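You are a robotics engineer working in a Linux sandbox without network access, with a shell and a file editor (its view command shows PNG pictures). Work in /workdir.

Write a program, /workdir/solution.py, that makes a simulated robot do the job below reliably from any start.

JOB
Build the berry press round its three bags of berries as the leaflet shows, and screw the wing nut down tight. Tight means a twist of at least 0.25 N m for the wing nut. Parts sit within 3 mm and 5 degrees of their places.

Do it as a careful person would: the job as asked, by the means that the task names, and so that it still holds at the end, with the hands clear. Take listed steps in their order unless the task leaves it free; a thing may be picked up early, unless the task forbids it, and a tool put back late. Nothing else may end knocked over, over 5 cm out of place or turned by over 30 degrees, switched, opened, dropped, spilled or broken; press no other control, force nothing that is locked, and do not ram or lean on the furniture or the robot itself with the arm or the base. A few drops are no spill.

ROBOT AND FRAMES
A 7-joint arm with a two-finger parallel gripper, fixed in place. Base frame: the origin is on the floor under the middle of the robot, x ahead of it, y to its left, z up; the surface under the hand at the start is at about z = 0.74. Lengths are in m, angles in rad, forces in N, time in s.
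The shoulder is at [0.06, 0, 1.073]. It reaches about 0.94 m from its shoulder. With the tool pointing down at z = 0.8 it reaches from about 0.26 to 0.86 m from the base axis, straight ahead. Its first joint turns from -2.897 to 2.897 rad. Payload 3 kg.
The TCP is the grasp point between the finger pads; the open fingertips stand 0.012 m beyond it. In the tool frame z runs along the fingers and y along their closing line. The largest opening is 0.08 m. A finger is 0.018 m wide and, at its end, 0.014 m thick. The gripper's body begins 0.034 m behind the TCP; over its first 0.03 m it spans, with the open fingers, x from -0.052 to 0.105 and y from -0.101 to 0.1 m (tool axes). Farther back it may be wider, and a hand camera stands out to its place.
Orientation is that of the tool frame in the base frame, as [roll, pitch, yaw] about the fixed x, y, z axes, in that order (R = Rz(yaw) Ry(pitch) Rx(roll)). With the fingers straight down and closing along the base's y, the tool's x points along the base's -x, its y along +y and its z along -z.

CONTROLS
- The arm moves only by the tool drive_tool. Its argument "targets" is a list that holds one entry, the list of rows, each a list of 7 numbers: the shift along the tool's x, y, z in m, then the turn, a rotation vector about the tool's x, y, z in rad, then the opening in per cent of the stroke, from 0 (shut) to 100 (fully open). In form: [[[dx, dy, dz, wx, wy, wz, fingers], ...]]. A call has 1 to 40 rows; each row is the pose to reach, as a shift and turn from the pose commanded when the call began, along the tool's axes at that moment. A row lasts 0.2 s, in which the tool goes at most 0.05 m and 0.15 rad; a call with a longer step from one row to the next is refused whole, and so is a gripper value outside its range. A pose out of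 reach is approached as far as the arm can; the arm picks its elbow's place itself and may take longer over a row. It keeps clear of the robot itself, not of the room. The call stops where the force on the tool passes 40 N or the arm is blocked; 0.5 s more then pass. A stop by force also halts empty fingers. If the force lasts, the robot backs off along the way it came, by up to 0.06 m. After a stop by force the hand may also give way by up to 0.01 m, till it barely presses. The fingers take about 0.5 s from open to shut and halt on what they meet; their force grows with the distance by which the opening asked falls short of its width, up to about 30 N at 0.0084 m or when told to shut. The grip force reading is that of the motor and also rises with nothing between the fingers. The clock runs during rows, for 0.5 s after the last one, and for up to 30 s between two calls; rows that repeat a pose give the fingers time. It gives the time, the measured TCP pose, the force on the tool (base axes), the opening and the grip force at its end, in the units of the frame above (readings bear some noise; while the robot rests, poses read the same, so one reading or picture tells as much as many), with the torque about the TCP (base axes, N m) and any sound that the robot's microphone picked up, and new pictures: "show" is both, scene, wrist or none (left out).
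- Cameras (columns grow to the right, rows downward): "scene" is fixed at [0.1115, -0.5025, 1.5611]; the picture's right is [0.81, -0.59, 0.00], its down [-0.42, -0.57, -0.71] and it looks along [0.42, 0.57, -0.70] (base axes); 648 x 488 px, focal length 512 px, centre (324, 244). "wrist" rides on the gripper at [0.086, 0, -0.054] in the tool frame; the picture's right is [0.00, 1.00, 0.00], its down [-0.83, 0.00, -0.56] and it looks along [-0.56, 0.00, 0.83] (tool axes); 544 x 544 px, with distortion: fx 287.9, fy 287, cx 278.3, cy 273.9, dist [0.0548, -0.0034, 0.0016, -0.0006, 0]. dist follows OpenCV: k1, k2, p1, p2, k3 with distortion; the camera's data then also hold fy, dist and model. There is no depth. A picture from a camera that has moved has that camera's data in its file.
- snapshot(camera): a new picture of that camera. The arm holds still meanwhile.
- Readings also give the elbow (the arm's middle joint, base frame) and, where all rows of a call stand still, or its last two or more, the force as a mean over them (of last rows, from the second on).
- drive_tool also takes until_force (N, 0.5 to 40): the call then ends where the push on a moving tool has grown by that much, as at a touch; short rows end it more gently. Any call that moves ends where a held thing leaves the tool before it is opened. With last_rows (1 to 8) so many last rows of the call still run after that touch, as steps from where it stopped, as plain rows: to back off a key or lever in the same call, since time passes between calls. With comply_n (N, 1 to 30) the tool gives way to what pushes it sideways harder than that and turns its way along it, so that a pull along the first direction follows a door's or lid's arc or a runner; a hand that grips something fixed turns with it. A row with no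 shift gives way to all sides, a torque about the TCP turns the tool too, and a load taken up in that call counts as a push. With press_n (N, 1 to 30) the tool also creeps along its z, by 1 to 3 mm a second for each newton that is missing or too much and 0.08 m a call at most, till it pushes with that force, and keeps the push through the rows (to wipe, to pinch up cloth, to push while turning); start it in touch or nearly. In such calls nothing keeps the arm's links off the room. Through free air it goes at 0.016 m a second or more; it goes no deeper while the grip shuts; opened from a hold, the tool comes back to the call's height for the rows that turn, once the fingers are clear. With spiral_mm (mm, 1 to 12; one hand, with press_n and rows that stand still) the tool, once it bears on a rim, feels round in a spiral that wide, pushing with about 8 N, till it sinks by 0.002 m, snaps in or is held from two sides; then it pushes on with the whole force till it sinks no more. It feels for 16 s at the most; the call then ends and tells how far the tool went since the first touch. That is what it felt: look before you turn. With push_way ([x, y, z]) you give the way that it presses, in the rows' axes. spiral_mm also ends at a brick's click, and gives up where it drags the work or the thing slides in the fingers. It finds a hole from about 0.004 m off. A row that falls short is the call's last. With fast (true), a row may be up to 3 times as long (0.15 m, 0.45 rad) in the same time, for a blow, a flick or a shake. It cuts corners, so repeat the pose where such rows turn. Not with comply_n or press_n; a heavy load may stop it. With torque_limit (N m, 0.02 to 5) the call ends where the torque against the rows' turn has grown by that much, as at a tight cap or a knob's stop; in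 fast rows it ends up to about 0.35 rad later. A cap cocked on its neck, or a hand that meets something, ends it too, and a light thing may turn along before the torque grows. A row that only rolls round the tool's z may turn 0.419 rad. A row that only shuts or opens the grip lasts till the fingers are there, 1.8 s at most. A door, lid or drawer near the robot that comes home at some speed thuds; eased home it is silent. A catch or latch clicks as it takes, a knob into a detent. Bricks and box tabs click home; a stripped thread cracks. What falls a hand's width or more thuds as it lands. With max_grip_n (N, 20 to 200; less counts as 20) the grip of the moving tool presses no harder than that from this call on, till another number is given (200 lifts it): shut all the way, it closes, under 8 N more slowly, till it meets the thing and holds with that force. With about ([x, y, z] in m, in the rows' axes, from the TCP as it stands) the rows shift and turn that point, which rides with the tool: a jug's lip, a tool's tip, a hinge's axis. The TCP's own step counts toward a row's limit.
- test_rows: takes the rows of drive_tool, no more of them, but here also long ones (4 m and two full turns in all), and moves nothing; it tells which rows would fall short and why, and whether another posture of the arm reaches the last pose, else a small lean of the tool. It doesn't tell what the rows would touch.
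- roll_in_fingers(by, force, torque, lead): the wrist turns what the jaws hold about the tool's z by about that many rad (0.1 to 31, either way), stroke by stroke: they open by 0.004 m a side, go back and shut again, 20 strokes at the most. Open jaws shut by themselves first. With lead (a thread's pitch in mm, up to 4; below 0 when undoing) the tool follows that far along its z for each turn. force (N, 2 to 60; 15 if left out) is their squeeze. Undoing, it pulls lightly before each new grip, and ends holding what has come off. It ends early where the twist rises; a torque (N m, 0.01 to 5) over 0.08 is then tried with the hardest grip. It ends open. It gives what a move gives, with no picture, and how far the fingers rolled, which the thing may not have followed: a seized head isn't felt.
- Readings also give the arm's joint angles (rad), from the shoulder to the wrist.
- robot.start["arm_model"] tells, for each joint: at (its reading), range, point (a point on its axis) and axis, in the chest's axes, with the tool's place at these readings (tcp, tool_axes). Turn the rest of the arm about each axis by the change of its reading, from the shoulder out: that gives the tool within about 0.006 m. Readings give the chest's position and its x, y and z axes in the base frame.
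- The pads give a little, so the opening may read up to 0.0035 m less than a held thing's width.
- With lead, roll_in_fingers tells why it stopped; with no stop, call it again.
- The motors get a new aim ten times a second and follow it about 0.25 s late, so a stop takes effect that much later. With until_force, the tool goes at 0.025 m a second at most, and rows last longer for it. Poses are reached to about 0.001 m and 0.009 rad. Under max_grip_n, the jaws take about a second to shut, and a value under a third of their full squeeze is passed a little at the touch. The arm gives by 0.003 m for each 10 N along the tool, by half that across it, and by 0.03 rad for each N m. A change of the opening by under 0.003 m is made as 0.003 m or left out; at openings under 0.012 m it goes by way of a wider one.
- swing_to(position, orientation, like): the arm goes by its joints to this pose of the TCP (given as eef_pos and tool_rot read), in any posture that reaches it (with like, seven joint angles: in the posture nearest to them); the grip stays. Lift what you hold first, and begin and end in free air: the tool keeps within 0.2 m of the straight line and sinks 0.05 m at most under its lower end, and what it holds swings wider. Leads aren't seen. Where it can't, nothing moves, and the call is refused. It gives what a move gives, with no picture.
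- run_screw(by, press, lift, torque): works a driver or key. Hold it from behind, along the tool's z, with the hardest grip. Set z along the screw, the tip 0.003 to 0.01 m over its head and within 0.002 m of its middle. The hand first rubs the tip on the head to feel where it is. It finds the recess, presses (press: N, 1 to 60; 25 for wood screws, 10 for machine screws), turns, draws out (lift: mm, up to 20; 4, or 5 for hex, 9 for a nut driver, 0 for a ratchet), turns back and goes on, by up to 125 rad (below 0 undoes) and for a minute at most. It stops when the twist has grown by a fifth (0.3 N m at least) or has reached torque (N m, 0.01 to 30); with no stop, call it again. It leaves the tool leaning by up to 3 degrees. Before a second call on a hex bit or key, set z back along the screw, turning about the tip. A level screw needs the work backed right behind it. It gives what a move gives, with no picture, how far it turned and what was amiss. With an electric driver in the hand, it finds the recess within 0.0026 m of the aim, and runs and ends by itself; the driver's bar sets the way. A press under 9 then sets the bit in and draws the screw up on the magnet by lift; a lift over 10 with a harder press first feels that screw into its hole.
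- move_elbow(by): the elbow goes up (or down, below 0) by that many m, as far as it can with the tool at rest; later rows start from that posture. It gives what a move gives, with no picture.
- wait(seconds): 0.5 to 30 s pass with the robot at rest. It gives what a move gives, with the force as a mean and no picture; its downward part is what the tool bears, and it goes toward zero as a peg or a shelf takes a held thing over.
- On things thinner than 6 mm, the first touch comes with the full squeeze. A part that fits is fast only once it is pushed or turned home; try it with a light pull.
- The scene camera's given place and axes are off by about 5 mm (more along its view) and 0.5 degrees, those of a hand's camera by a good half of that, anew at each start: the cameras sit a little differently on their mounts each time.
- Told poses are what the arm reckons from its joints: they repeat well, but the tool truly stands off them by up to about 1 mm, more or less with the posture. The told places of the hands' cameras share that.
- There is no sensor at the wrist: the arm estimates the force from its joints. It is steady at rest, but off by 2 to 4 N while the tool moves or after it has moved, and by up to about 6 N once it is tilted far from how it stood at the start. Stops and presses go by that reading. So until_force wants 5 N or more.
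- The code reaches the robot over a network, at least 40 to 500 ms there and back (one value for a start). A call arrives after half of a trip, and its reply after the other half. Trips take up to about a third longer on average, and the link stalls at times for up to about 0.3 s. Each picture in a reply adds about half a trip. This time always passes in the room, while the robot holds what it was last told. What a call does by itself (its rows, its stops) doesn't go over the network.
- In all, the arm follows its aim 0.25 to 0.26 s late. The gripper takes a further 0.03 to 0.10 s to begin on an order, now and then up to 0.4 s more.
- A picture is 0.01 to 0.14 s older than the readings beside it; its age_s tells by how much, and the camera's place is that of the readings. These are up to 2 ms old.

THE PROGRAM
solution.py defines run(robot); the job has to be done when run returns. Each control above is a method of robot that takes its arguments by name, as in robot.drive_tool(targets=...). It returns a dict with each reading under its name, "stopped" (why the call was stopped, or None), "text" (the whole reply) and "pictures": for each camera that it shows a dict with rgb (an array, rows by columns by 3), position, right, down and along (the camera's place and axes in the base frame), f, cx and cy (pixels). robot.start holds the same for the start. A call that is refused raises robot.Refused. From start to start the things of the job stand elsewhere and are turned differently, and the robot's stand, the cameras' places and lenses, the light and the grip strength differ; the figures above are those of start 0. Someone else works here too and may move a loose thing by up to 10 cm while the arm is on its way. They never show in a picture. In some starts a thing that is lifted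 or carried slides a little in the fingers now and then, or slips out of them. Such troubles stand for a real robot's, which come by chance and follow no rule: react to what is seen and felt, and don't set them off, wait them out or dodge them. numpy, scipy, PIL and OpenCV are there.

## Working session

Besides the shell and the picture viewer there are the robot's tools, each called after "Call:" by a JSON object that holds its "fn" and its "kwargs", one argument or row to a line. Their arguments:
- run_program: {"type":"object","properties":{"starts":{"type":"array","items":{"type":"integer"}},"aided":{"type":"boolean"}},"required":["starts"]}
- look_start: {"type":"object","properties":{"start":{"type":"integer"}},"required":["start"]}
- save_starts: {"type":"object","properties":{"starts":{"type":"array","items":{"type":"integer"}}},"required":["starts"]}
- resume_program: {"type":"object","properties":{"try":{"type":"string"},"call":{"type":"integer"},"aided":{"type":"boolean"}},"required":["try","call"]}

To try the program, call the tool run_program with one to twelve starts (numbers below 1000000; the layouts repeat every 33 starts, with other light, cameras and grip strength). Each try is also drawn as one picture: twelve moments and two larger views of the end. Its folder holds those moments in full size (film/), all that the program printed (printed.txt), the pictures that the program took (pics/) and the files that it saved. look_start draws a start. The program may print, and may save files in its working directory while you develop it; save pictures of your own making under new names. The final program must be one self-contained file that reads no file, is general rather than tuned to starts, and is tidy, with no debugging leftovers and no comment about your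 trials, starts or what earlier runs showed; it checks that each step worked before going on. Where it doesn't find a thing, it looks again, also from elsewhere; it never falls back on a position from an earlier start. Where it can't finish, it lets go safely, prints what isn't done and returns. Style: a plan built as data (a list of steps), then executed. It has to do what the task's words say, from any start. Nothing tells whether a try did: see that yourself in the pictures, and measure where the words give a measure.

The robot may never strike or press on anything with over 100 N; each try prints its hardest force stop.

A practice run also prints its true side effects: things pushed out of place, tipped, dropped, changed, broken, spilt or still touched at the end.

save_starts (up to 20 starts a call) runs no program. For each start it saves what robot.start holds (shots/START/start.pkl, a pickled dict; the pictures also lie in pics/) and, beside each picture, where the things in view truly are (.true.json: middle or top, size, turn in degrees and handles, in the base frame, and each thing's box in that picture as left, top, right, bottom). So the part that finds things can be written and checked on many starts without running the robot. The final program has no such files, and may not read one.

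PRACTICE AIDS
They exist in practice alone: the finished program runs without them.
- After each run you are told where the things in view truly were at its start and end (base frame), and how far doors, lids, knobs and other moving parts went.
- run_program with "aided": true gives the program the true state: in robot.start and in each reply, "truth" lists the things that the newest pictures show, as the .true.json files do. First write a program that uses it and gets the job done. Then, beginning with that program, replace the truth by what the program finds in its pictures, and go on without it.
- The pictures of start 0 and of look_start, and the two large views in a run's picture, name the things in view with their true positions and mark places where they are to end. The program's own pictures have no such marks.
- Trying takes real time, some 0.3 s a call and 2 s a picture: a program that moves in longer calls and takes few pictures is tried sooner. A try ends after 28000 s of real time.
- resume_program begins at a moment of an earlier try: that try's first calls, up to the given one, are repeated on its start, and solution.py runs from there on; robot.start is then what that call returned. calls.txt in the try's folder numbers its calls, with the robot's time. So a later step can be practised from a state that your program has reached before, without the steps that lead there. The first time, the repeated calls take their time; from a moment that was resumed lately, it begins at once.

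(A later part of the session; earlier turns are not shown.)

```bash
cd /workdir && ls dev && wc -l dev/p*.py && cat dev/p6_job.py
```

```text
ba.py
dbg.py
e1.py
e10.py
e11.py
e12.py
e2.py
e3.py
e4.py
e5.py
e6.py
e7.py
e8.py
e9.py
ed.py
geo.py
lib0.py
lib1.py
mk.sh
p1_geo.py
p2_shapes.py
p3_view.py
p4_find.py
p5_arm.py
p6_job.py
res.py
tools.py
   98 dev/p1_geo.py
  224 dev/p2_shapes.py
  159 dev/p3_view.py
  149 dev/p4_find.py
  160 dev/p5_arm.py
  892 dev/p6_job.py
 1682 total
# ---------------------------------------------------------------- the parts and how they are handled

@dataclass(eq=False)
class Part:
    """Heights are those of the part's underside above the table."""
    shape: Shape
    count: int
    width: float            # between the pads
    slack: float            # how much wider the jaws open to take it
    grips: list             # poses of the hand in the part's frame
    turns: tuple = ()       # turns about its axis that are as good in its seat
    entry: float = 0.0      # where it begins to enter its seat
    engaged: float = 0.0    # from here down it may be let go
    room: float = 1.2 * MM  # kept between the hand and the press
    tolerance: float = 2.6 * MM
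    play: tuple = (1.2 * MM, 1.2 * MM, 0.0)
    levels: tuple = (4 * MM,)       # at which it is searched for
    wobble: tuple = (2 * MM, 0.4 * MM, 2 * MM, 0.01, 0.05, 0.01)
    askew: float = 0.0              # how much wider it may be where it is taken at a slant
    holder: Shape = None            # what stays on the tray where it is taken
    becomes: "Part" = None          # of a fallen part: what it is once it has been set down or tipped over
    righted: np.ndarray = None      # the frame that it then has
    spots: list = None              # where on a tray it is set down, if not on the bare table

    @property
    def kind(self):
        return self if self.becomes is None else self.becomes.kind


@dataclass(eq=False)
class Thing:
    part: Part
    pose: np.ndarray
    missed: tuple = ()      # the hand's poses in which the fingers missed it


def alike(one, other):
    return one.part is other.part and apart(one.pose, other.pose) < 7 * MM


ALL_ROUND = np.arange(0, 360, 10) * DEG
BOTH_WAYS = np.array([0, math.pi])
FLOOR, SOCKET_TOP, STAVE_TOP, SPINDLE_TOP = 36 * MM, 51 * MM, 151 * MM, 194 * MM
BARE_PLACES = [upright(x, y, TABLE, yaw) for x, y, yaw in grid(np.arange(0.3, 0.47, 0.04), np.arange(-0.25, 0.51, 0.05), ALL_ROUND)
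               if math.hypot(x, y) > 0.42]
NEAR_SIDE = [upright(-0.128, y, 4 * MM, yaw) for y, yaw in grid(span(0.1, 0.025), ALL_ROUND)]       # of a tray
MIDDLE = [upright(x, y, 4 * MM, yaw) for x, y, yaw in grid(span(0.06, 0.03), span(0.03, 0.03), ALL_ROUND)]

BAGS = Part(BAG, 3, 46.5 * MM, 22 * MM, [hand_at(69 * MM * UP, yaw, lean * DEG) for lean in (13, 17, 21) for yaw in ALL_ROUND],
            ALL_ROUND, entry=SOCKET_TOP, engaged=FLOOR + 3.5 * MM)
STAVES = Part(STAVE, 10, 9.3 * MM, 18 * MM,
              [hand_at(z * MM * UP, yaw, lean * DEG) for z, lean in ((117, 0), (116, 10), (115, 20), (115, 30), (121, 0)) for yaw in BOTH_WAYS],
              BOTH_WAYS, entry=SOCKET_TOP, engaged=SOCKET_TOP - 2.5 * MM, room=2.7 * MM, play=(2.5 * MM, 0.7 * MM, 0.0),
              holder=SLOT, righted=np.eye(4), spots=NEAR_SIDE)
HOOPS = Part(HOOP, 1, 15 * MM, 16 * MM,
             [hand_at(74 * MM * heading(at) + 23.5 * MM * UP, at + side * math.pi / 2) for at in ALL_ROUND for side in (1, -1)],
             ALL_ROUND, entry=STAVE_TOP, engaged=STAVE_TOP - 4 * MM, tolerance=2.1 * MM,
             wobble=(1.5 * MM, 0.7 * MM, 2 * MM, 0.03, 0.04, 0.02))
BOARDS = Part(BOARD, 1, 45.8 * MM, 16 * MM, [hand_at(30 * MM * heading(yaw) + 27.2 * MM * UP, yaw) for yaw in BOTH_WAYS],
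              BOTH_WAYS, entry=SPINDLE_TOP, engaged=118 * MM)
BLOCKS = Part(BLOCK, 1, 52 * MM, 18 * MM, [hand_at(24.5 * MM * UP, yaw) for yaw in ALL_ROUND],
              ALL_ROUND, entry=SPINDLE_TOP, engaged=146 * MM)
WASHERS = Part(WASHER, 1, 39.4 * MM, 7.5 * MM, [hand_at(z * MM * UP, yaw) for z in (10, 13) for yaw in ALL_ROUND],
               ALL_ROUND, entry=SPINDLE_TOP, engaged=186 * MM, levels=(12 * MM, 4 * MM), holder=PEDESTAL)
NUTS = Part(NUT, 1, 30.8 * MM, 18 * MM, [hand_at(24 * MM * UP, yaw) for yaw in BOTH_WAYS],
            ALL_ROUND, entry=SPINDLE_TOP, engaged=191 * MM)
ON_TRAYS = (BAGS, HOOPS, BOARDS, BLOCKS, WASHERS, NUTS)
PARTS = (STAVES, *ON_TRAYS)


def lying_grips(level, ends, alongs, backs, leans, rolls=(0,), skews=(0,)):
    """Grips across a lying part, towards one end of it and with the camera beyond that end; in mm and degrees."""
    return [upright(yaw=end * DEG) @ frame((along * MM, 0, level * MM), spin([roll * DEG, 0, 0]))
            @ hand_at(np.zeros(3), math.pi + skew * DEG, -lean * DEG) @ frame((0, 0, -back * MM))
            for end, along, back, lean, roll, skew in grid(ends, alongs, backs, leans, rolls, skews)]


FALLEN = (
    Part(FLAT_STAVE, 0, 34 * MM, 11 * MM, lying_grips(5, (0, 180), range(46, 20, -4), (5, 8.3, 10), (0, 15), (-15, 0, 15)),
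         levels=(3 * MM, 19 * MM), wobble=(2 * MM, 0.7 * MM, 2 * MM, 0.1, 0.05, 0.01),
         becomes=STAVES, righted=frame((-57.5 * MM, 0, 5 * MM), [[0, 0, 1], [1, 0, 0], [0, 1, 0]])),
    Part(EDGE_STAVE, 0, 9.3 * MM, 12 * MM, lying_grips(28, (0, 180), range(46, 20, -4), (2, 7), (0, 15)),
         becomes=STAVES, righted=frame((-57.5 * MM, 0, 17 * MM), [[0, 0, 1], [0, -1, 0], [1, 0, 0]])),
)
# A toppled bag is taken anyhow and laid out in the open, where it can be taken by its head and stood up.
LAID_OUT = Part(LYING_BAG, 0, 46.5 * MM, 22 * MM, lying_grips(23, [0], [20], [3], [25]),
                becomes=BAGS, righted=frame((-39 * MM, 0, 23 * MM), [[0, 0, 1], [0, 1, 0], [-1, 0, 0]]))
TOPPLED = Part(LYING_BAG, 0, 46.5 * MM, 30 * MM, lying_grips(23, (0, 180), (0, 7, 14, 21), [4], (0, 15, -15, -30), (0, -15, 15), (0, -30, 30)),
               askew=16 * MM, becomes=LAID_OUT, righted=np.eye(4))


def rear_corner(shape):
    return shape.hull[np.argmax(shape.hull @ [-0.1, 0, 1])] * [1, 0, 1]


def to_tip(shape, becomes, landing):
    """A tumbled part that the shut fingertips, set behind its upper rear corner, tip over its front edge."""
    place = rear_corner(shape) + (-9 * MM - TIPPING_GAP, 0, 12 * MM - TIPPING_DEPTH)
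    return Part(shape, 0, 0.0, 0.0, [hand_at(place, yaw) for yaw in BOTH_WAYS], becomes=becomes, righted=landing)


def to_lay_out(shape, width, becomes):
    """A part on its side, taken by its two faces."""
    grips = [hand_at((rear_corner(shape)[2] - 8 * MM) * UP, yaw + math.pi / 2) for yaw in BOTH_WAYS]
    return Part(shape, 0, width, 16 * MM, grips, becomes=becomes, righted=shape.barrel.pose @ becomes.shape.barrel.back, spots=MIDDLE)


# The block or the nut on its side is laid out on a tray, where it does not slide, and is tipped upright there.
TIPPING_GAP, TIPPING_DEPTH = 5 * MM, 7 * MM
LAID_BLOCK = to_tip(LYING_BLOCK, BLOCKS, upright(41 * MM))
LAID_NUT = to_tip(LYING_NUTS[0], NUTS, upright(29 * MM, yaw=math.pi / 2))
ON_SIDE = (*(to_lay_out(shape, 25.5 * MM, LAID_NUT) for shape in LYING_NUTS), to_lay_out(LYING_BLOCK, 29.5 * MM, LAID_BLOCK))
ON_WINGS = to_tip(UPSET_NUT, ON_SIDE[0], upright(22 * MM))
TUMBLED = (*ON_SIDE, ON_WINGS)

SLIDES = grid(span(6 * MM, 1.5 * MM), [0], np.arange(-9, 13, 1.5) * MM, [0], span(14 * DEG, DEG), [0])
NUDGES = grid(span(6 * MM, MM), span(6 * MM, MM), [0], [0], [0], span(3 * DEG, DEG))
PERCHES = grid(span(4 * MM, 2 * MM), span(4 * MM, 2 * MM), np.arange(0, 25, 2) * MM, span(0.06, 0.03), span(0.06, 0.03), [0])
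TURNS = grid([0], [0], span(3 * MM, 1.5 * MM), [0], [0], span(60 * DEG, 3 * DEG))
RING_SHIFTS = grid(span(5 * MM, 0.5 * MM), span(5 * MM, 0.5 * MM), span(4 * MM, 4 * MM), [0], [0], [0])
SEARCH = np.array([(0, 0, 0), (0, 0, 0), (1, 0, 0), (-1, 0, 0), (0, 1, 0), (0, -1, 0), (2, 0, 0), (-2, 0, 0)])

SURVEYS = (  # x, y, distance of the camera, turn of the hand against its bearing
    [(0.64, 0.45, 0.43, 160 * DEG), (0.62, 0.13, 0.43, 160 * DEG), (0.62, -0.19, 0.43, 160 * DEG)],
    [(x, y, 0.33, 90 * DEG) for x, ys in ((0.5, (-0.25, 0.0, 0.25, 0.5)), (0.7, (0.5, 0.25, 0.0, -0.25))) for y in ys],
)
CALIBRATION_POSES = (  # turn against the bearing, offset from the spindle, height, lean
    (170 * DEG, 0.01, 0.25, 0.0), (85 * DEG, 0.01, 0.25, 0.2), (0.0, 0.03, 0.26, 0.4), (0.0, -0.03, 0.24, -0.15), (-90 * DEG, 0.01, 0.25, 0.0))
TIGHT = 0.55


# ---------------------------------------------------------------- the job

class Job:
    def __init__(self, robot):
        self.arm = Arm(robot)
        self.pan = None
        self.trays = []
        self.loose = []         # things still to be fitted
        self.built = []         # things in the press, with poses in the pan's frame
        self.held = None        # the thing in the hand, with its pose in the hand's frame
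        self.taken_from = None
        self.mirages = []       # sightings that a close look did not bear out
        self.holders = []       # shapes and poses of the holders from which parts were taken
        self.dropped_at = None  # where a stave was lost
        self.tray_home = None

    # -------- what is where

    def press(self):
        return [] if self.pan is None else [(PAN, self.pan)] + [(t.part.shape, self.pan @ t.pose) for t in self.built]

    def fixtures(self):
        return self.press() + [(TRAY, pose) for pose in self.trays] + self.holders

    def scenery(self, without=None):
        return self.fixtures() + [(t.part.shape, t.pose) for t in self.loose if t is not without]

    def in_hand(self):
        return [(self.held.part.shape, self.arm.pose @ self.held.pose)] if self.held else []

    def tray_under(self, pose):
        return next((tray for tray in self.trays if np.all(np.abs((inverse(tray) @ pose)[:2, 3]) < (0.167, 0.14))), None)

    def ground(self, pose):
        return TABLE + (0.0 if self.tray_under(pose) is None else 4 * MM)

    # -------- moving about

    def go(self, *targets, **options):
        """A move that nothing should stop."""
        stopped = self.arm.move(*targets, **options)
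        self.check_hold()
        if stopped:
            raise Trouble(f"the arm was stopped: {stopped}")

    def check_hold(self):
        if self.held and self.arm.gap < self.held.part.width - 5 * MM:
            part, self.held = self.held.part, None
            self.loose.append(Thing(part, self.taken_from))
            self.dropped_at = self.taken_from if part.kind is STAVES else self.dropped_at
            raise Trouble(f"the {part.shape.name} slipped out of the fingers")

    def safe_height(self, hand, over_press):
        """The height of the hand at which it and its load clear the things below."""
        points = hand_points(self.arm.gap)
        if self.held:
            points = np.vstack([points, carry(self.held.pose, self.held.part.shape.hull)])
        return TABLE + (0.222 if over_press else 0.142) - (points @ hand[2, :3]).min()

    def travel(self, target):
        """Up, over and down to the target."""
        if self.arm.contorted():
            self.go(at_height(self.arm.aim, max(self.arm.aim[2, 3], self.safe_height(self.arm.aim, True) + 0.06)))
            self.arm.unwind(hand_at(SHOULDER + 0.5 * heading(bearing(self.arm.aim)) + 0.08 * UP, bearing(self.arm.aim)))
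        start = self.arm.aim
        route = [at_height(start, max(start[2, 3], self.safe_height(start, self.pan is None or apart(start, self.pan) < 0.15)))]
        end = at_height(target, max(target[2, 3], self.safe_height(target, self.pan is None or apart(target, self.pan) < 0.15)))
        legs = math.ceil(apart(start, target) / 0.15)
        for k in range(1, legs):
            stop = between(route[0], end, k / legs)
            stop = at_height(stop, max(stop[2, 3], self.safe_height(stop, self.pan is None or apart(stop, self.pan) < 0.25)))
            while stretch(stop) > LONGEST_STRETCH:
                stop = shifted(stop, -0.01 * heading(bearing(stop)))
            route.append(stop)
        self.go(route[0], *route, end, end, target, target, rest=0)
        self.arm.settle()

    def viewpoint(self, place, distance, turn, lean=0.3):
        """The reachable pose of the hand from which the camera has the place in the middle of its free view."""
        yaw = bearing(frame(place)) + turn
        for lean in np.arange(lean, -0.5, -0.1):
            hand = hand_at(place, yaw, lean)
            camera = hand @ self.arm.mount
            ray = camera[:3, :3] @ [0, -0.28, 0.96]
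            hand = shifted(hand, place - distance * ray - camera[:3, 3])
            if reachable(hand):
                return hand
        while stretch(hand) > EASY_STRETCH:
            hand = shifted(hand, -0.01 * heading(bearing(hand)))
        return hand

    def look_from(self, hand):
        self.travel(hand)
        return self.arm.look()

    def handiest(self, hands, opening, things, also=lambda hand: 0.0):
        """The index of the pose with the most room and the least stretch, or None if none will do."""
        points, now = hand_points(opening), tilt_and_yaw(self.arm.aim)[1]
        costs = []
        for hand in hands:
            cost = math.inf
            if reachable(hand):
                body = carry(hand, points)
                room = clearance(body, things)
                if room > 0.5 * MM and body[:, 2].min() > self.ground(hand) + 0.5 * MM:
                    tilt, yaw = tilt_and_yaw(hand)
                    cost = (max(0.0, 7 * MM - room) / MM + 0.3 * max(0.0, stretch(hand) - EASY_STRETCH) / MM
                            + 4 * np.linalg.norm(tilt) + 0.2 * abs(yaw - now) + also(hand))
            costs.append(cost)
        return int(np.argmin(costs)) if min(costs) < math.inf else None

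    # -------- finding things

    def survey(self):
        """Looks over the table until the pan and all loose parts are found."""
        if not self.held:
            self.arm.opening = FULLY_OPEN
        fallen, views = self.find_fallen(), []
        for stops in SURVEYS:
            if abs(stops[-1][1] - self.arm.aim[1, 3]) < abs(stops[0][1] - self.arm.aim[1, 3]):
                stops = stops[::-1]
            views += [self.look_from(self.viewpoint(np.array([x, y, TABLE]), distance, turn)) for x, y, distance, turn in stops]
            if self.pan is None:
                self.pan = self.pan_among(views, ROUGHLY_RESTING)
            if self.pan is not None and self.take_stock(views, fallen):
                return
        if self.pan is None:
            raise Trouble("the pan is not to be seen")

    def pan_among(self, views, sigma=RESTING):
        """The pan's pose as seen best, wherever it stands in the views."""
        found = []
        for view in views:
            found += sightings(view, PAN, TABLE, view.eye, 0.3, self.in_hand(), 4, sigma)
            if self.built:
                riders = [(t.part.shape, t.pose) for t in self.built]
                guesses = [pose for _, pose in found]
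                if any(shape is HOOP for shape, _ in riders):
                    guesses += sweep(view, HOOP, TABLE + 133.5 * MM, view.eye, 0.3, 2)
                found = [self.loaded_pan(view, guess, riders) for guess in guesses]
< truncated lines 307-611 >
....taken_from))
        place = self.bare_place()
        hand = place @ inverse(self.held.pose @ part.righted)
        erect = hand_at(hand[:3, 3] + 0.12 * UP, tilt_and_yaw(hand)[1])
        self.travel(erect)
        self.go(shifted(hand, 0.08 * UP))
        if part.kind is STAVES:
            self.watch_held(self.arm.look())
            hand = place @ inverse(self.held.pose @ part.righted)
        self.go(shifted(hand, 8 * MM * UP), step=0.02)
        self.arm.feel(-0.014 * UP, 7)
        self.check_hold()
        self.release()
        self.loose.append(Thing(part.becomes or part, place))
        self.go(erect)

    # -------- the tray

    def slide_tray(self, tray, distance):
        """Hooks both fingertips on the tray's near rim and slides it along its length; gives its new pose."""
        start, rim = (-0.148, -0.155) if distance < 0 else (-0.19, -0.179)
        hand = tray @ hand_at((start, 0, 0.0185), 0.0, -8 * DEG)
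        self.arm.opening = 0.06
        self.travel(shifted(hand, 0.03 * UP))
        self.arm.feel(-0.03 * UP)
        if self.arm.pose[2, 3] < hand[2, 3] + 4 * MM:
            self.arm.feel((rim - start + distance) * tray[:3, 0], 30)
            self.arm.shift(-math.copysign(6 * MM, distance) * tray[:3, 0])
        self.go(shifted(self.arm.aim, 0.05 * UP), step=0.02)
        moved = self.find_tray(tray @ upright(distance / 2))
        self.holders = [(shape, moved @ inverse(tray) @ pose if apart(pose, tray) < 0.2 else pose) for shape, pose in self.holders]
        if apart(moved, tray) < abs(distance) / 4:
            self.loose = []
            raise Trouble("the tray did not slide")
        return moved

    def find_tray(self, tray):
        """Measures a tray that is near the given pose."""
        view = self.look_from(self.viewpoint(tray[:3, 3], 0.4, 0.0, 0.0))
        found = sightings(view, TRAY, TABLE, tray[:3, 3], 0.13, self.press(), 3)
        if not found or found[0][0] < 0.4:
            raise Trouble("the tray is not to be seen")
        tray = turned_like(found[0][1], upright(), math.pi)
        self.trays = [pose for pose in self.trays if apart(pose, tray) > 0.25] + [tray]
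        return tray

    def draw_near(self, thing):
        """Pulls the tray towards the robot, if that brings the thing on it within reach; tells whether it did."""
        tray = self.tray_under(thing.pose)
        pulls = () if tray is None else np.arange(0.01, tray[0, 3] - 0.42, 0.01)        # any farther, and it would overhang the table
        distance = next((pull for pull in pulls if self.choose_grip(thing, -pull * tray[:3, 0]) is not None), None)
        if distance is None:
            return False
        tray = self.find_tray(tray)
        self.tray_home = tray if self.tray_home is None else self.tray_home
        self.slide_tray(tray, -distance - 0.015)
        self.survey()
        return True

    def return_tray(self):
        """Pushes a tray that was drawn near back to its place."""
        if self.tray_home is None:
            return
        tray = self.find_tray(min(self.trays + [self.tray_home @ upright(-0.1)], key=lambda pose: apart(pose, self.tray_home)))
        for _ in range(3):
            distance = (inverse(tray) @ self.tray_home)[0, 3]
            if distance < 0.02:
                self.tray_home = None
                return
            tray = self.slide_tray(tray, distance - 0.008)
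        raise Trouble("the tray did not slide back")

    # -------- fitting a part

    def lowest(self, seat):
        """How low the held part's underside can go at its seat before the hand would touch the press."""
        part = self.held.part
        points = carry(self.pan @ seat @ inverse(self.held.pose), hand_points(part.width + 12 * MM))
        for rise in np.arange(-3, 30, 0.5) * MM:
            if clearance(points + rise * UP, self.press()) > part.room:
                return seat[2, 3] + rise
        return math.inf

    def choose_turn(self, seat):
        """The seat, turned in the one of its equal ways that suits the hand best."""
        part = self.held.part
        seats = [seat @ upright(yaw=turn) for turn in part.turns]
        hands = [self.pan @ at_height(pose, max(pose[2, 3], part.engaged)) @ inverse(self.held.pose) for pose in seats]

        def preference(hand):
            cost = 0.0 if reachable(at_height(hand, self.safe_height(hand, True))) else math.inf
            if part is NUTS:        # leaves the wrist room for half a turn
                cost += 5 * abs(twist(hand) - 135 * DEG)
            return cost

        best = self.handiest(hands, part.width + 12 * MM, self.press(), preference)
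        if best is None:
            raise Trouble(f"the hand cannot bring the {part.shape.name} to its place")
        return seats[best]

    def hover(self, seat, height):
        return self.pan @ at_height(seat, height) @ inverse(self.held.pose)

    def insert(self, seat):
        """Lowers the held part into its seat, until it may be let go; gives the seat as turned."""
        part = self.held.part
        for aside in SEARCH:
            seat = self.choose_turn(seat)
            self.travel(self.hover(seat, SPINDLE_TOP + 0.02))
            view = self.arm.look()
            self.watch_held(view)
            if not self.watch_pan(view):
                continue
            self.go(self.hover(seat, SPINDLE_TOP + 0.02), self.hover(seat, part.entry + 8 * MM), step=0.03)
            if part.entry < SPINDLE_TOP and not self.watch_pan(self.arm.look()):
                continue
            self.arm.centre(self.held.pose[:3, 3], carry(self.pan @ seat, aside * part.play))
            self.arm.feel((TABLE + self.lowest(seat) - self.underside()) * UP)
            self.check_hold()
            if self.underside() < TABLE + part.engaged:
                return seat
            self.go(shifted(self.arm.aim, (TABLE + part.entry + 8 * MM - self.underside()) * UP), step=0.01)
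        raise Trouble(f"the {part.shape.name} does not go into its place")

    def underside(self):
        return (self.arm.pose @ self.held.pose)[2, 3]

    def release(self):
        self.arm.jaws(self.held.part.width + self.held.part.askew + 12 * MM)
        self.held = None
        self.go(shifted(self.arm.aim, 0.02 * UP), shifted(self.arm.aim, 0.085 * UP), step=0.02, rest=1)

    def inspect(self, part, seat):
        """Looks whether the part sits in its seat, and mends small faults; if it sits askew, it counts as loose again."""
        sigma = (3 * MM, 3 * MM, 1e-5, 1e-5, 1e-5, 1e-5) if part is BAGS else (1.5 * MM, 1.5 * MM, 3 * MM, 0.02, 0.02, 0.03)
        middle = part.shape.hull[:, 2].max() / 2 * UP
        askew = []
        for turn in (None, 0.0, 120 * DEG, 0.0, 120 * DEG):
            if turn is not None:
                self.travel(self.viewpoint(carry(self.pan @ seat, 2 * middle), 0.22, turn, 0.0))
            view = self.arm.look()
            self.built.append(Thing(part, seat))
            try:
                still = self.watch_pan(view)
            finally:
                self.built.pop()
            goal = self.pan @ seat
            pose, score = track(view, part.shape, goal, self.press(), NUDGES if part is BAGS else PERCHES, sigma)
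            if not still or score < 0.35:
                continue
            off = carry(pose, middle) - carry(goal, middle)
            skew = tilt_of(pose) if part is NUTS else angle_between(turned_like(pose, goal, part.shape.period), goal)
            miss = np.linalg.norm(off) if skew < 4.5 * DEG else math.inf
            if miss < part.tolerance or part is STAVES and miss < 9 * MM and self.tap_home(goal):
                self.built.append(Thing(part, seat))
                return
            if part is HOOPS and miss < 9 * MM and abs(off[2]) < 2 * MM:
                self.centre_hoop(goal, off * [1, 1, 0])
                continue
            askew.append(Thing(part, pose))
            if len(askew) == 2:
                break
        self.loose += askew[-1:]
        raise Trouble(f"the {part.shape.name} does not sit in its place")

    def centre_hoop(self, goal, off):
        """Pushes the hoop back to the middle from outside, with the shut fingertips."""
        angle = math.atan2(off[1], off[0])
        hands = [hand_at(goal[:3, 3] + 89.6 * MM * heading(angle) + 25 * MM * UP, angle + turn) for turn in BOTH_WAYS]
        best = self.handiest(hands, 0.0, self.press())
        if best is not None:
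            back = off + 6 * MM * heading(angle)
            self.arm.opening = 0.0
            self.travel(shifted(hands[best], back))
            self.arm.feel(hands[best][:3, 3] - self.arm.pose[:3, 3], 8)
            self.go(shifted(self.arm.aim, back), shifted(self.arm.aim, back + 0.06 * UP), step=0.02)

    def tap_home(self, stave):
        """Presses on the stave's top with the shut fingertips; tells whether it then stands at its full depth."""
        hand = min((stave @ hand_at(127 * MM * UP, yaw) for yaw in BOTH_WAYS),
                   key=lambda hand: angle_between(hand, self.arm.aim) + 9 * (not reachable(hand)))
        self.arm.opening = 0.0
        self.travel(shifted(hand, 0.02 * UP))
        self.arm.feel(-0.022 * UP, 14)
        height = self.arm.pose[2, 3] - hand[2, 3]
        self.go(shifted(hand, 0.05 * UP), step=0.02)
        return height < 1.5 * MM

    def fit(self, part, seat):
        self.fetch(part)
        seat = self.insert(seat)
        self.release()
        self.inspect(part, seat)

    # -------- the nut

    def start_nut(self, part, seat):
        """Sets the nut on the spindle and gives it its first half turn."""
        self.fetch(part)
        self.insert(seat)
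        self.half_turn(0.2)
        seat = self.nut_in_hand()
        self.release()
        self.inspect(part, seat)

    def nut_in_hand(self):
        pose = inverse(self.pan) @ self.arm.pose @ self.held.pose
        return upright(z=pose[2, 3], yaw=yaw_of(pose))

    def half_turn(self, step):
        """Turns the held nut clockwise as far as the wrist goes; tells whether it met resistance."""
        return self.arm.roll(min(math.pi, twist(self.arm.aim) - TWIST_RANGE[0]), step, press_n=5, torque_limit=TIGHT)

    def watch_nut(self, nut):
        """Looks at the nut from above, the wrist wound back; gives the hand's pose for the next grip."""
        def grip():
            return max((self.pan @ nut.pose @ grip for grip in nut.part.grips), key=lambda hand: twist(hand) * reachable(hand))

        for _ in range(4):
            above = shifted(grip(), 0.03 * UP)
            if apart(above, self.arm.aim) < 0.01:
                self.arm.roll(twist(self.arm.aim) - twist(above), 0.4)
            else:
                self.travel(above)
            view = self.arm.look()
            if self.watch_pan(view):
                pose, score = track(view, NUT, self.pan @ nut.pose, self.press()[:-1], TURNS, (MM, MM, 3 * MM, 0.01, 0.01, 1.0))
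                if score > 0.35:
                    pose = inverse(self.pan) @ pose
                    nut.pose = upright(z=pose[2, 3], yaw=yaw_of(pose))
                    return grip()
        raise Trouble("the nut is not to be seen on the spindle")

    def screw_down(self, seat_height):
        """Runs the nut down by half turns, with a look before each new grip, and tightens it."""
        arm, nut, tight = self.arm, self.built[-1], False
        for _ in range(24):
            hand = self.watch_nut(nut)
            down = nut.pose[2, 3] < seat_height + 2.2 * MM
            if tight and down:
                return
            arm.settle()
            self.go(shifted(hand, 0.03 * UP))
            arm.feel(-0.03 * UP, 12)
            if arm.pose[2, 3] < hand[2, 3] + 3 * MM:
                arm.jaws(0.0)
            if abs(arm.gap - nut.part.width) < 3.5 * MM:
                self.held = Thing(nut.part, inverse(hand) @ self.pan @ nut.pose)
                stopped = self.half_turn(0.15 if down else 0.3)
                tight = stopped and down and self.holds_twist()
                if stopped and not down:
                    arm.roll(max(-math.pi, twist(arm.aim) - TWIST_RANGE[1]), 0.2, torque_limit=2 * TIGHT)
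                nut.pose, self.held = self.nut_in_hand(), None
            arm.jaws(nut.part.width + 14 * MM)
            self.go(at_height(arm.aim, hand[2, 3] + 0.03), step=0.02)
        raise Trouble("the nut does not get tight")

    def holds_twist(self):
        """Winds on in small steps until the fingers bear on the wings with well over the twist asked."""
        for _ in range(45):
            if twist(self.arm.aim) < TWIST_RANGE[0] or self.arm.roll(0.022):
                break
            if self.arm.reading["wrist_torque"][2] > TIGHT + 0.1:
                return True
        return False

    # -------- ending

    def let_go(self):
        """Sets down what is still in the hand and leaves the hand clear above the table."""
        if self.held:
            hand = self.taken_from @ inverse(self.held.pose)
            self.travel(shifted(hand, 0.03 * UP))
            self.arm.feel(-0.032 * UP)
            self.release()
        self.go(at_height(self.arm.aim, max(self.arm.aim[2, 3], TABLE + 0.3)))


def on_ring(radius, angle, z):
    return upright(*(radius * heading(angle))[:2], z, angle + math.pi / 2)


# Seats are in the pan's frame, whose x points to the spout.
PLAN = [
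    ("find the pan and the parts", Job.survey, ()),
    ("measure the pan and the camera", Job.calibrate, ()),
    *((f"stand bag {k + 1} between the ribs", Job.fit, (BAGS, on_ring(34 * MM, angle, FLOOR))) for k, angle in enumerate(RIBS + 60 * DEG)),
    *((f"stand stave {k + 1} in its socket", Job.fit, (STAVES, on_ring(69.7 * MM, angle, FLOOR))) for k, angle in enumerate(SOCKETS)),
    ("leave the staves' tray where it stood", Job.return_tray, ()),
    ("put the hoop over the staves", Job.fit, (HOOPS, upright(z=133.5 * MM))),
    ("lay the board on the bags", Job.fit, (BOARDS, upright(z=114 * MM, yaw=math.pi / 2))),
    ("put the block on the board", Job.fit, (BLOCKS, upright(z=142 * MM))),
    ("put the washer on the block", Job.fit, (WASHERS, upright(z=172 * MM))),
    ("start the wing nut on the spindle", Job.start_nut, (NUTS, upright(z=178 * MM))),
    ("screw the wing nut down tight", Job.screw_down, (178 * MM,)),
    ("leave the other tray where it stood", Job.return_tray, ()),
]
ATTEMPTS = 10


def carry_out(job, name, action, arguments):
    for _ in range(ATTEMPTS):
        try:
            action(job, *arguments)
            return True
        except (Trouble, ValueError, cv2.error) as trouble:
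            print(f"{name}: {trouble}")
    return False


def run(robot):
    job = Job(robot)
    left = list(PLAN)
    while left and carry_out(job, *left[0]):
        left.pop(0)
    carry_out(job, "let go", Job.let_go, ())
    print("Not done: " + "; ".join(name for name, *_ in left) if left else "The press is built and the wing nut is tight.")
```

```bash
cd /workdir && sed -n 300,615p dev/p6_job.py
```

```text
    def in_slots(self, views):
        """The best sighting of a stave at each of the slots, whichever tray has them."""
        found = []
        for tray, slot in itertools.product(self.trays if self.missing(STAVES) else (), SLOT_PLACES):
            seen = [(score, Thing(STAVES, pose)) for view in views
                    for score, pose in sightings(view, STAVE, TABLE + slot[2], carry(tray, slot), 16 * MM, self.press(), 2)
                    if score > 0.42 and abs(wrapped(yaw_of(pose) - yaw_of(tray), math.pi)) < 6 * DEG]
            found += sorted(seen, key=lambda sighting: -sighting[0])[:1]
        return found

    def search(self, views, parts):
        """Scored sightings of the missing parts; one in an odd place, perhaps a picture on the leaflet, needs a second view."""
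        seen = [(score, Thing(part, pose), view)
                for part in parts if self.missing(part.kind) for level in part.levels for view in views
                for score, pose in sightings(view, part.shape, TABLE + level, view.eye, 0.3, self.press(), 3 + 3 * self.missing(part.kind))
                if score > 0.48]
        found, far_end = [], max((tray[0, 3] + 0.2 for tray in self.trays), default=math.inf)
        for score, thing, view in seen:
            if thing.part in ON_TRAYS + TUMBLED and self.tray_under(thing.pose) is not None:
                found.append((score, thing))
            elif thing.pose[0, 3] < far_end and any(alike(thing, again) for _, again, other in seen if other is not view):
                found.append((score - 0.2, thing))
        return found

    def accept(self, found):
        """Lists the best sightings that leave each other room, as many as are missing."""
        for _, thing in sorted(found, key=lambda sighting: -sighting[0]):
            taken = self.press() + [(t.part.shape, t.pose) for t in self.loose]
            if (self.missing(thing.part.kind) and not any(alike(thing, t) for t in self.mirages + self.loose)
                    and not any(overlap((thing.part.shape, thing.pose), other) for other in taken)):
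                self.loose.append(thing)

    def find_fallen(self):
        """Looks from three sides for staves that lie near the place where one was lost."""
        if self.dropped_at is None or sum(thing.part is STAVES for thing in self.built) == STAVES.count:
            return []
        place = at_height(self.dropped_at, TABLE)[:3, 3]
        views = [self.look_from(self.viewpoint(place, 0.34, turn, 0.0)) for turn in (170 * DEG, 80 * DEG, -10 * DEG)]
        return self.lying_in(views, place)

    def lying_in(self, views, place):
        fixed = self.fixtures()
        guesses = [(score, Thing(part, pose)) for part in FALLEN for level in part.levels for view in views
                   for score, pose in sightings(view, part.shape, TABLE + level, place, 0.2, fixed, 4)]
        tried, fits = [], []
        for _, thing in sorted(guesses, key=lambda guess: -guess[0]):
            if len(tried) < 14 and not any(alike(thing, other) for other in tried):
                tried.append(thing)
                score, pose = anneal(views, thing.part.shape, thing.pose, fixed)
                if score > 0.61 and lies_there(views, thing.part.shape, pose, fixed):
                    fits.append((score, Thing(thing.part, pose)))
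        fallen = []
        for _, thing in sorted(fits, key=lambda fit: -fit[0]):
            if not (any(alike(thing, t) for t in self.mirages + fallen)
                    or any(overlap((thing.part.shape, thing.pose), (t.part.shape, t.pose), 3 * MM) for t in fallen)):
                fallen.append(thing)
        return fallen

    def calibrate(self):
        """Measures the camera's seat on the hand, and the pan, from five sides of the pan."""
        views, poses = [], []
        for turn, offset, height, lean in CALIBRATION_POSES * 2:
            yaw = bearing(self.pan) + turn
            view = self.look_from(hand_at(self.pan[:3, 3] + offset * heading(yaw) + height * UP, yaw, lean))
            found = sightings(view, PAN, TABLE, self.pan[:3, 3], 0.15, [], 3, ROUGHLY_RESTING)
            if not found or found[0][0] < 0.5:
                self.pan = None
                self.survey()
                continue
            self.pan = at_height(upright(*found[0][1][:3, 3], yaw_of(found[0][1])), TABLE)
            views, poses = views[-4:] + [view], poses[-4:] + [found[0][1]]
            if len(views) == 5:
                mount, pan = calibrate(views, poses, self.arm.mount)
                fits = [refine([view], PAN, pan, [], RESTING) for view in views]
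                if all(score > 0.6 and apart(pose, pan) < 0.9 * MM for pose, score in fits):
                    self.arm.mount = mount
                    self.pan = pan @ upright(yaw=SOCKETS[np.argmax(sum(spout_scores(view, pan, []) for view in views))])
                    return
                for view in views:
                    view.mount = self.arm.mount
        raise Trouble("the views of the pan do not agree")

    def watch_pan(self, view):
        """Updates the pan's pose; tells whether it still stood where it was last seen."""
        others = self.scenery()[1:] + self.in_hand()
        if len(view.edges(PAN, self.pan, others)) < 60:
            return True
        pose, score = track(view, PAN, self.pan, others, NUDGES, (1.5 * MM, 1.5 * MM, 1e-5, 1e-5, 1e-5, 0.015))
        if score > 0.5:
            still, self.pan = apart(pose, self.pan) < 3 * MM, pose
            return still
        self.find_pan()
        return False

    def find_pan(self):
        for turn, distance in ((0.0, 0.42), (90 * DEG, 0.42), (170 * DEG, 0.48)):
            pan = self.pan_among([self.look_from(self.viewpoint(self.pan[:3, 3], distance, turn, 0.0))])
            if pan is not None:
                self.pan = pan
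                return
        raise Trouble("the pan is not to be seen")

    def close_look(self, thing, hand):
        """Measures a loose thing from two places over the hand's grip on it; tells whether it is there."""
        part, others = thing.part, self.scenery(thing)
        aside = min((shifted(hand, side * hand[:3, 1] + 0.1 * UP) for side in (-0.045, 0.045)), key=stretch)
        views = [self.look_from(aside), self.look_from(shifted(hand, 0.07 * UP))]
        if part in FALLEN:
            found = [anneal(views, part.shape, thing.pose, others)]
        else:
            levels = {round(z, 3) for z in (thing.pose[2, 3], self.ground(thing.pose))}
            found = [triangulate(views, part.shape, pose, others)
                     for z in levels for _, pose in sightings(views[1], part.shape, z, thing.pose[:3, 3], 0.025, others, 2)]
        score, pose = max(found, key=lambda sighting: sighting[0], default=(0.0, None))
        if score < 0.45:
            return False
        if tilt_of(pose) < 3 * DEG:
            z = self.ground(pose) if pose[2, 3] < self.ground(pose) + 3 * MM else pose[2, 3]
            pose, _ = refine(views, part.shape, upright(*pose[:2, 3], z, yaw_of(pose)), others, RESTING)
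        thing.pose = turned_like(pose, thing.pose, part.shape.period)
        return True

    def look_down_on(self, bag):
        """Measures a lying bag from straight above; tells whether it is there."""
        view = self.look_from(self.viewpoint(bag.pose[:3, 3], 0.27, 160 * DEG))
        found = sightings(view, LYING_BAG, self.ground(bag.pose), bag.pose[:3, 3], 0.05, self.scenery(bag), 4)
        if not found or found[0][0] < 0.4:
            return False
        bag.pose = turned_like(found[0][1], bag.pose, math.pi)
        if bag.part is LAID_OUT:
            bag.pose = max((bag.pose @ upright(yaw=end) for end in BOTH_WAYS), key=self.ring_score)
        return True

    def ring_score(self, bag):
        """Looks at one end of a laid-out bag for the ring that ties its head."""
        view = self.look_from(shifted(bag @ LAID_OUT.grips[0], 0.05 * UP))
        return view.scores(BAG.top, bag @ LAID_OUT.righted @ step_of(RING_SHIFTS), view.sharp).max()

    # -------- taking a part

    def next_loose(self, part):
        """The nearest of its kind, the awkward ones last; but the farthest bag, so that the tray is drawn near only once."""
        if not any(thing.part.kind is part for thing in self.loose):
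            self.survey()
        things = [thing for thing in self.loose if thing.part.kind is part]
        if not things:
            self.mirages = []
            raise Trouble(f"no {part.shape.name} is to be seen")
        return min(things, key=lambda t: (t.part is not part, len(t.missed), apart(t.pose, frame(SHOULDER)) * (-1 if part is BAGS else 1)))

    def in_the_way(self, thing, hand):
        """The standing staves that keep the hand from a toppled bag."""
        staves = [t for t in self.loose if t.part is STAVES and thing.part is TOPPLED]
        return [t for t in staves if clearance(carry(hand, WHOLE_HAND), [(STAVE, t.pose)]) < 8 * MM]

    def choose_grip(self, thing, nearer=np.zeros(3)):
        """The best grip on the thing, if it and its surroundings were shifted by nearer; staves make way for a toppled bag."""
        part = thing.part
        things = [(SLOT if shape is STAVE and part is TOPPLED else shape, shifted(pose, nearer)) for shape, pose in self.scenery(thing)]

        def preference(hand):
            return (300 * hand[2, 3] + max(0.0, 10 * MM - clearance(carry(hand, WRIST), things)) / MM
                    + 3 * len(self.in_the_way(thing, shifted(hand, -nearer)))
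                    + 8 * sum((hand[:3, 1] @ missed[:3, 1]) ** 2 for missed in thing.missed))

        best = self.handiest([shifted(thing.pose, nearer) @ grip for grip in part.grips], part.width + part.slack, things, preference)
        return None if best is None else part.grips[best]

    def fetch(self, part):
        """Takes a part of this kind; what has fallen is set right first, and what is in the way is set aside."""
        blockers = []
        while not self.held or self.held.part is not part:
            if self.held:
                self.set_down()
            thing = blockers[0] if blockers else self.next_loose(part)
            if self.choose_grip(thing) is None and self.draw_near(thing):
                blockers = []
                continue
            try:
                grip = self.home_in(thing)
            except Trouble:     # the table is to be looked over again, without this sighting
                self.mirages.append(thing)
                if part is STAVES and self.dropped_at is None:
                    self.dropped_at = thing.pose
                self.loose = []
                raise
            blockers = self.in_the_way(thing, thing.pose @ grip)
            if thing.part in (LAID_BLOCK, LAID_NUT, ON_WINGS):
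                self.tip_over(thing, grip)
            elif not blockers:
                self.grasp(thing, grip)

    def home_in(self, thing):
        """Looks closely until the hand is over the thing; gives the grip to take."""
        part, grip = thing.part, self.choose_grip(thing)
        self.arm.opening = part.width + part.slack
        for _ in range(4):
            if grip is None:
                break
            expected = thing.pose
            if not (self.look_down_on(thing) if part.shape is LYING_BAG else self.close_look(thing, expected @ grip)):
                raise Trouble(f"the {part.shape.name} is not where it was seen")
            grip = self.choose_grip(thing)
            if grip is not None and apart(thing.pose, expected) < 15 * MM:
                return grip
        raise Trouble(f"the hand cannot get at the {part.shape.name}")

    def lower_onto(self, thing, hand):
        """Brings the open fingers down beside the thing; tells whether they got there."""
        above = carry(thing.pose, thing.part.shape.hull)[:, 2].max() - carry(hand, hand_points(0.0))[:, 2].min() + 6 * MM
        if angle_between(hand, self.arm.aim) > 30 * DEG:
            self.travel(shifted(hand, 0.07 * UP))
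        self.go(at_height(hand, self.arm.aim[2, 3]), shifted(hand, above * UP), step=0.02)
        self.arm.centre(np.zeros(3), hand[:3, 3])
        if apart(self.arm.pose, hand) < 3 * MM:
            self.arm.feel((hand[2, 3] - self.arm.pose[2, 3]) * UP, 10)
        return self.arm.pose[2, 3] - hand[2, 3] < 3 * MM

    def grasp(self, thing, grip):
        part, hand = thing.part, thing.pose @ grip
        if self.lower_onto(thing, hand):
            self.arm.jaws(0.0)
        if not -3.5 * MM < self.arm.gap - part.width < 3.5 * MM + part.askew:
            self.arm.jaws(part.width + part.slack)
            self.go(shifted(self.arm.aim, 0.05 * UP), step=0.02)
            thing.missed += (hand,)
            raise Trouble(f"the fingers missed the {part.shape.name}")
        self.loose.remove(thing)
        self.held = Thing(part, inverse(at_height(hand, self.arm.pose[2, 3])) @ thing.pose)
        self.taken_from, self.mirages = thing.pose, []
        if part.holder and self.tray_under(thing.pose) is not None and all(apart(thing.pose, pose) > 0.04 for _, pose in self.holders):
            self.holders.append((part.holder, thing.pose))
        self.go(shifted(self.arm.aim, 0.025 * UP), step=0.01, rest=0)

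    def tip_over(self, thing, grip):
        """Leads the part's upper rear corner along an arc about its front edge, until it falls onto its next face."""
        lever = rear_corner(thing.part.shape) * [2, 0, 1] - TIPPING_DEPTH * UP
        arc = [spin([0, angle, 0]) @ lever - lever + (TIPPING_GAP, 0, 0) for angle in np.arange(0, 65, 8) * DEG]
        if self.lower_onto(thing, thing.pose @ grip):
            self.go(*(thing.pose @ shifted(grip, by) for by in arc), step=2 * MM, rest=0)
        self.go(shifted(self.arm.aim, 0.05 * UP), step=0.02)
        thing.part, thing.pose = thing.part.becomes, thing.pose @ thing.part.righted

    def watch_held(self, view):
        """Measures how the part sits in the fingers."""
        part = self.held.part
        pose, score = track(view, part.shape, view.hand @ self.held.pose, self.press(), SLIDES, part.wobble, view.hand)
        if part is STAVES:
            pose, _ = refine([view], FOOTED_STAVE, swung_to_foot(view, pose), [], part.wobble, view.hand, reaches=(2.0, 1.5))
        if score > 0.3:
            self.held.pose = inverse(view.hand) @ pose

    def bare_place(self):
        """A roomy place for the part in the hand: on the table before the trays, or on the nearest tray."""
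        part, places = self.held.part, []
        tray = min(self.trays, key=lambda pose: apart(pose, self.taken_from), default=None)
        for place in [tray @ spot for spot in part.spots] if part.spots and tray is not None else BARE_PLACES:
            hands = [place @ inverse(self.held.pose @ part.righted)]
            if part is TOPPLED:     # either end may turn out to be the head
                hands += [place @ upright(yaw=end) @ LAID_OUT.grips[0] for end in BOTH_WAYS]
            aslant = abs(abs(twist(hands[-1])) - 98 * DEG)      # the wrist turns over most easily sideways
            if aslant < 36 * DEG and all(reachable(hand) and 0.29 < stretch(hand) < EASY_STRETCH for hand in hands):
                points = np.vstack([carry(hands[0] @ self.held.pose, part.shape.hull), *(carry(hand, WHOLE_HAND) for hand in hands)])
                run_out = (0.0, 0.03, 0.06) if part in ON_SIDE else (0.0,)
                room = min(clearance(points + ahead * place[:3, 0], self.scenery()) for ahead in run_out)
                if room > 5 * MM:
                    places.append((min(room, 0.04) + 0.25 * min(apart(place, frame()), 0.54) - 0.02 * aslant, place))
        if not places:
            raise Trouble(f"there is no room to set the {part.shape.name} down")
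        return max(places, key=lambda option: option[0])[1]

    def set_down(self):
        """Sets the part in the hand down in the open; for a fallen one the hand turns over as far as it takes to right it."""
        part = self.held.part
        if part in FALLEN and inverse(self.held.pose)[0, 3] < 0:
            self.held.pose, self.taken_from = (pose @ upright(yaw=math.pi) for pose in (self.held.pose, self.taken_from))
        place = self.bare_place()
        hand = place @ inverse(self.held.pose @ part.righted)
        erect = hand_at(hand[:3, 3] + 0.12 * UP, tilt_and_yaw(hand)[1])
        self.travel(erect)
        self.go(shifted(hand, 0.08 * UP))
        if part.kind is STAVES:
            self.watch_held(self.arm.look())
            hand = place @ inverse(self.held.pose @ part.righted)
        self.go(shifted(hand, 8 * MM * UP), step=0.02)
        self.arm.feel(-0.014 * UP, 7)
        self.check_hold()
        self.release()
        self.loose.append(Thing(part.becomes or part, place))
        self.go(erect)

    # -------- the tray

    def slide_tray(self, tray, distance):
        """Hooks both fingertips on the tray's near rim and slides it along its length; gives its new pose."""
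        start, rim = (-0.148, -0.155) if distance < 0 else (-0.19, -0.179)
        hand = tray @ hand_at((start, 0, 0.0185), 0.0, -8 * DEG)
        self.arm.opening = 0.06
        self.travel(shifted(hand, 0.03 * UP))
        self.arm.feel(-0.03 * UP)
        if self.arm.pose[2, 3] < hand[2, 3] + 4 * MM:
            self.arm.feel((rim - start + distance) * tray[:3, 0], 30)
            self.arm.shift(-math.copysign(6 * MM, distance) * tray[:3, 0])
        self.go(shifted(self.arm.aim, 0.05 * UP), step=0.02)
        moved = self.find_tray(tray @ upright(distance / 2))
        self.holders = [(shape, moved @ inverse(tray) @ pose if apart(pose, tray) < 0.2 else pose) for shape, pose in self.holders]
        if apart(moved, tray) < abs(distance) / 4:
            self.loose = []
            raise Trouble("the tray did not slide")
        return moved

    def find_tray(self, tray):
        """Measures a tray that is near the given pose."""
        view = self.look_from(self.viewpoint(tray[:3, 3], 0.4, 0.0, 0.0))
        found = sightings(view, TRAY, TABLE, tray[:3, 3], 0.13, self.press(), 3)
```

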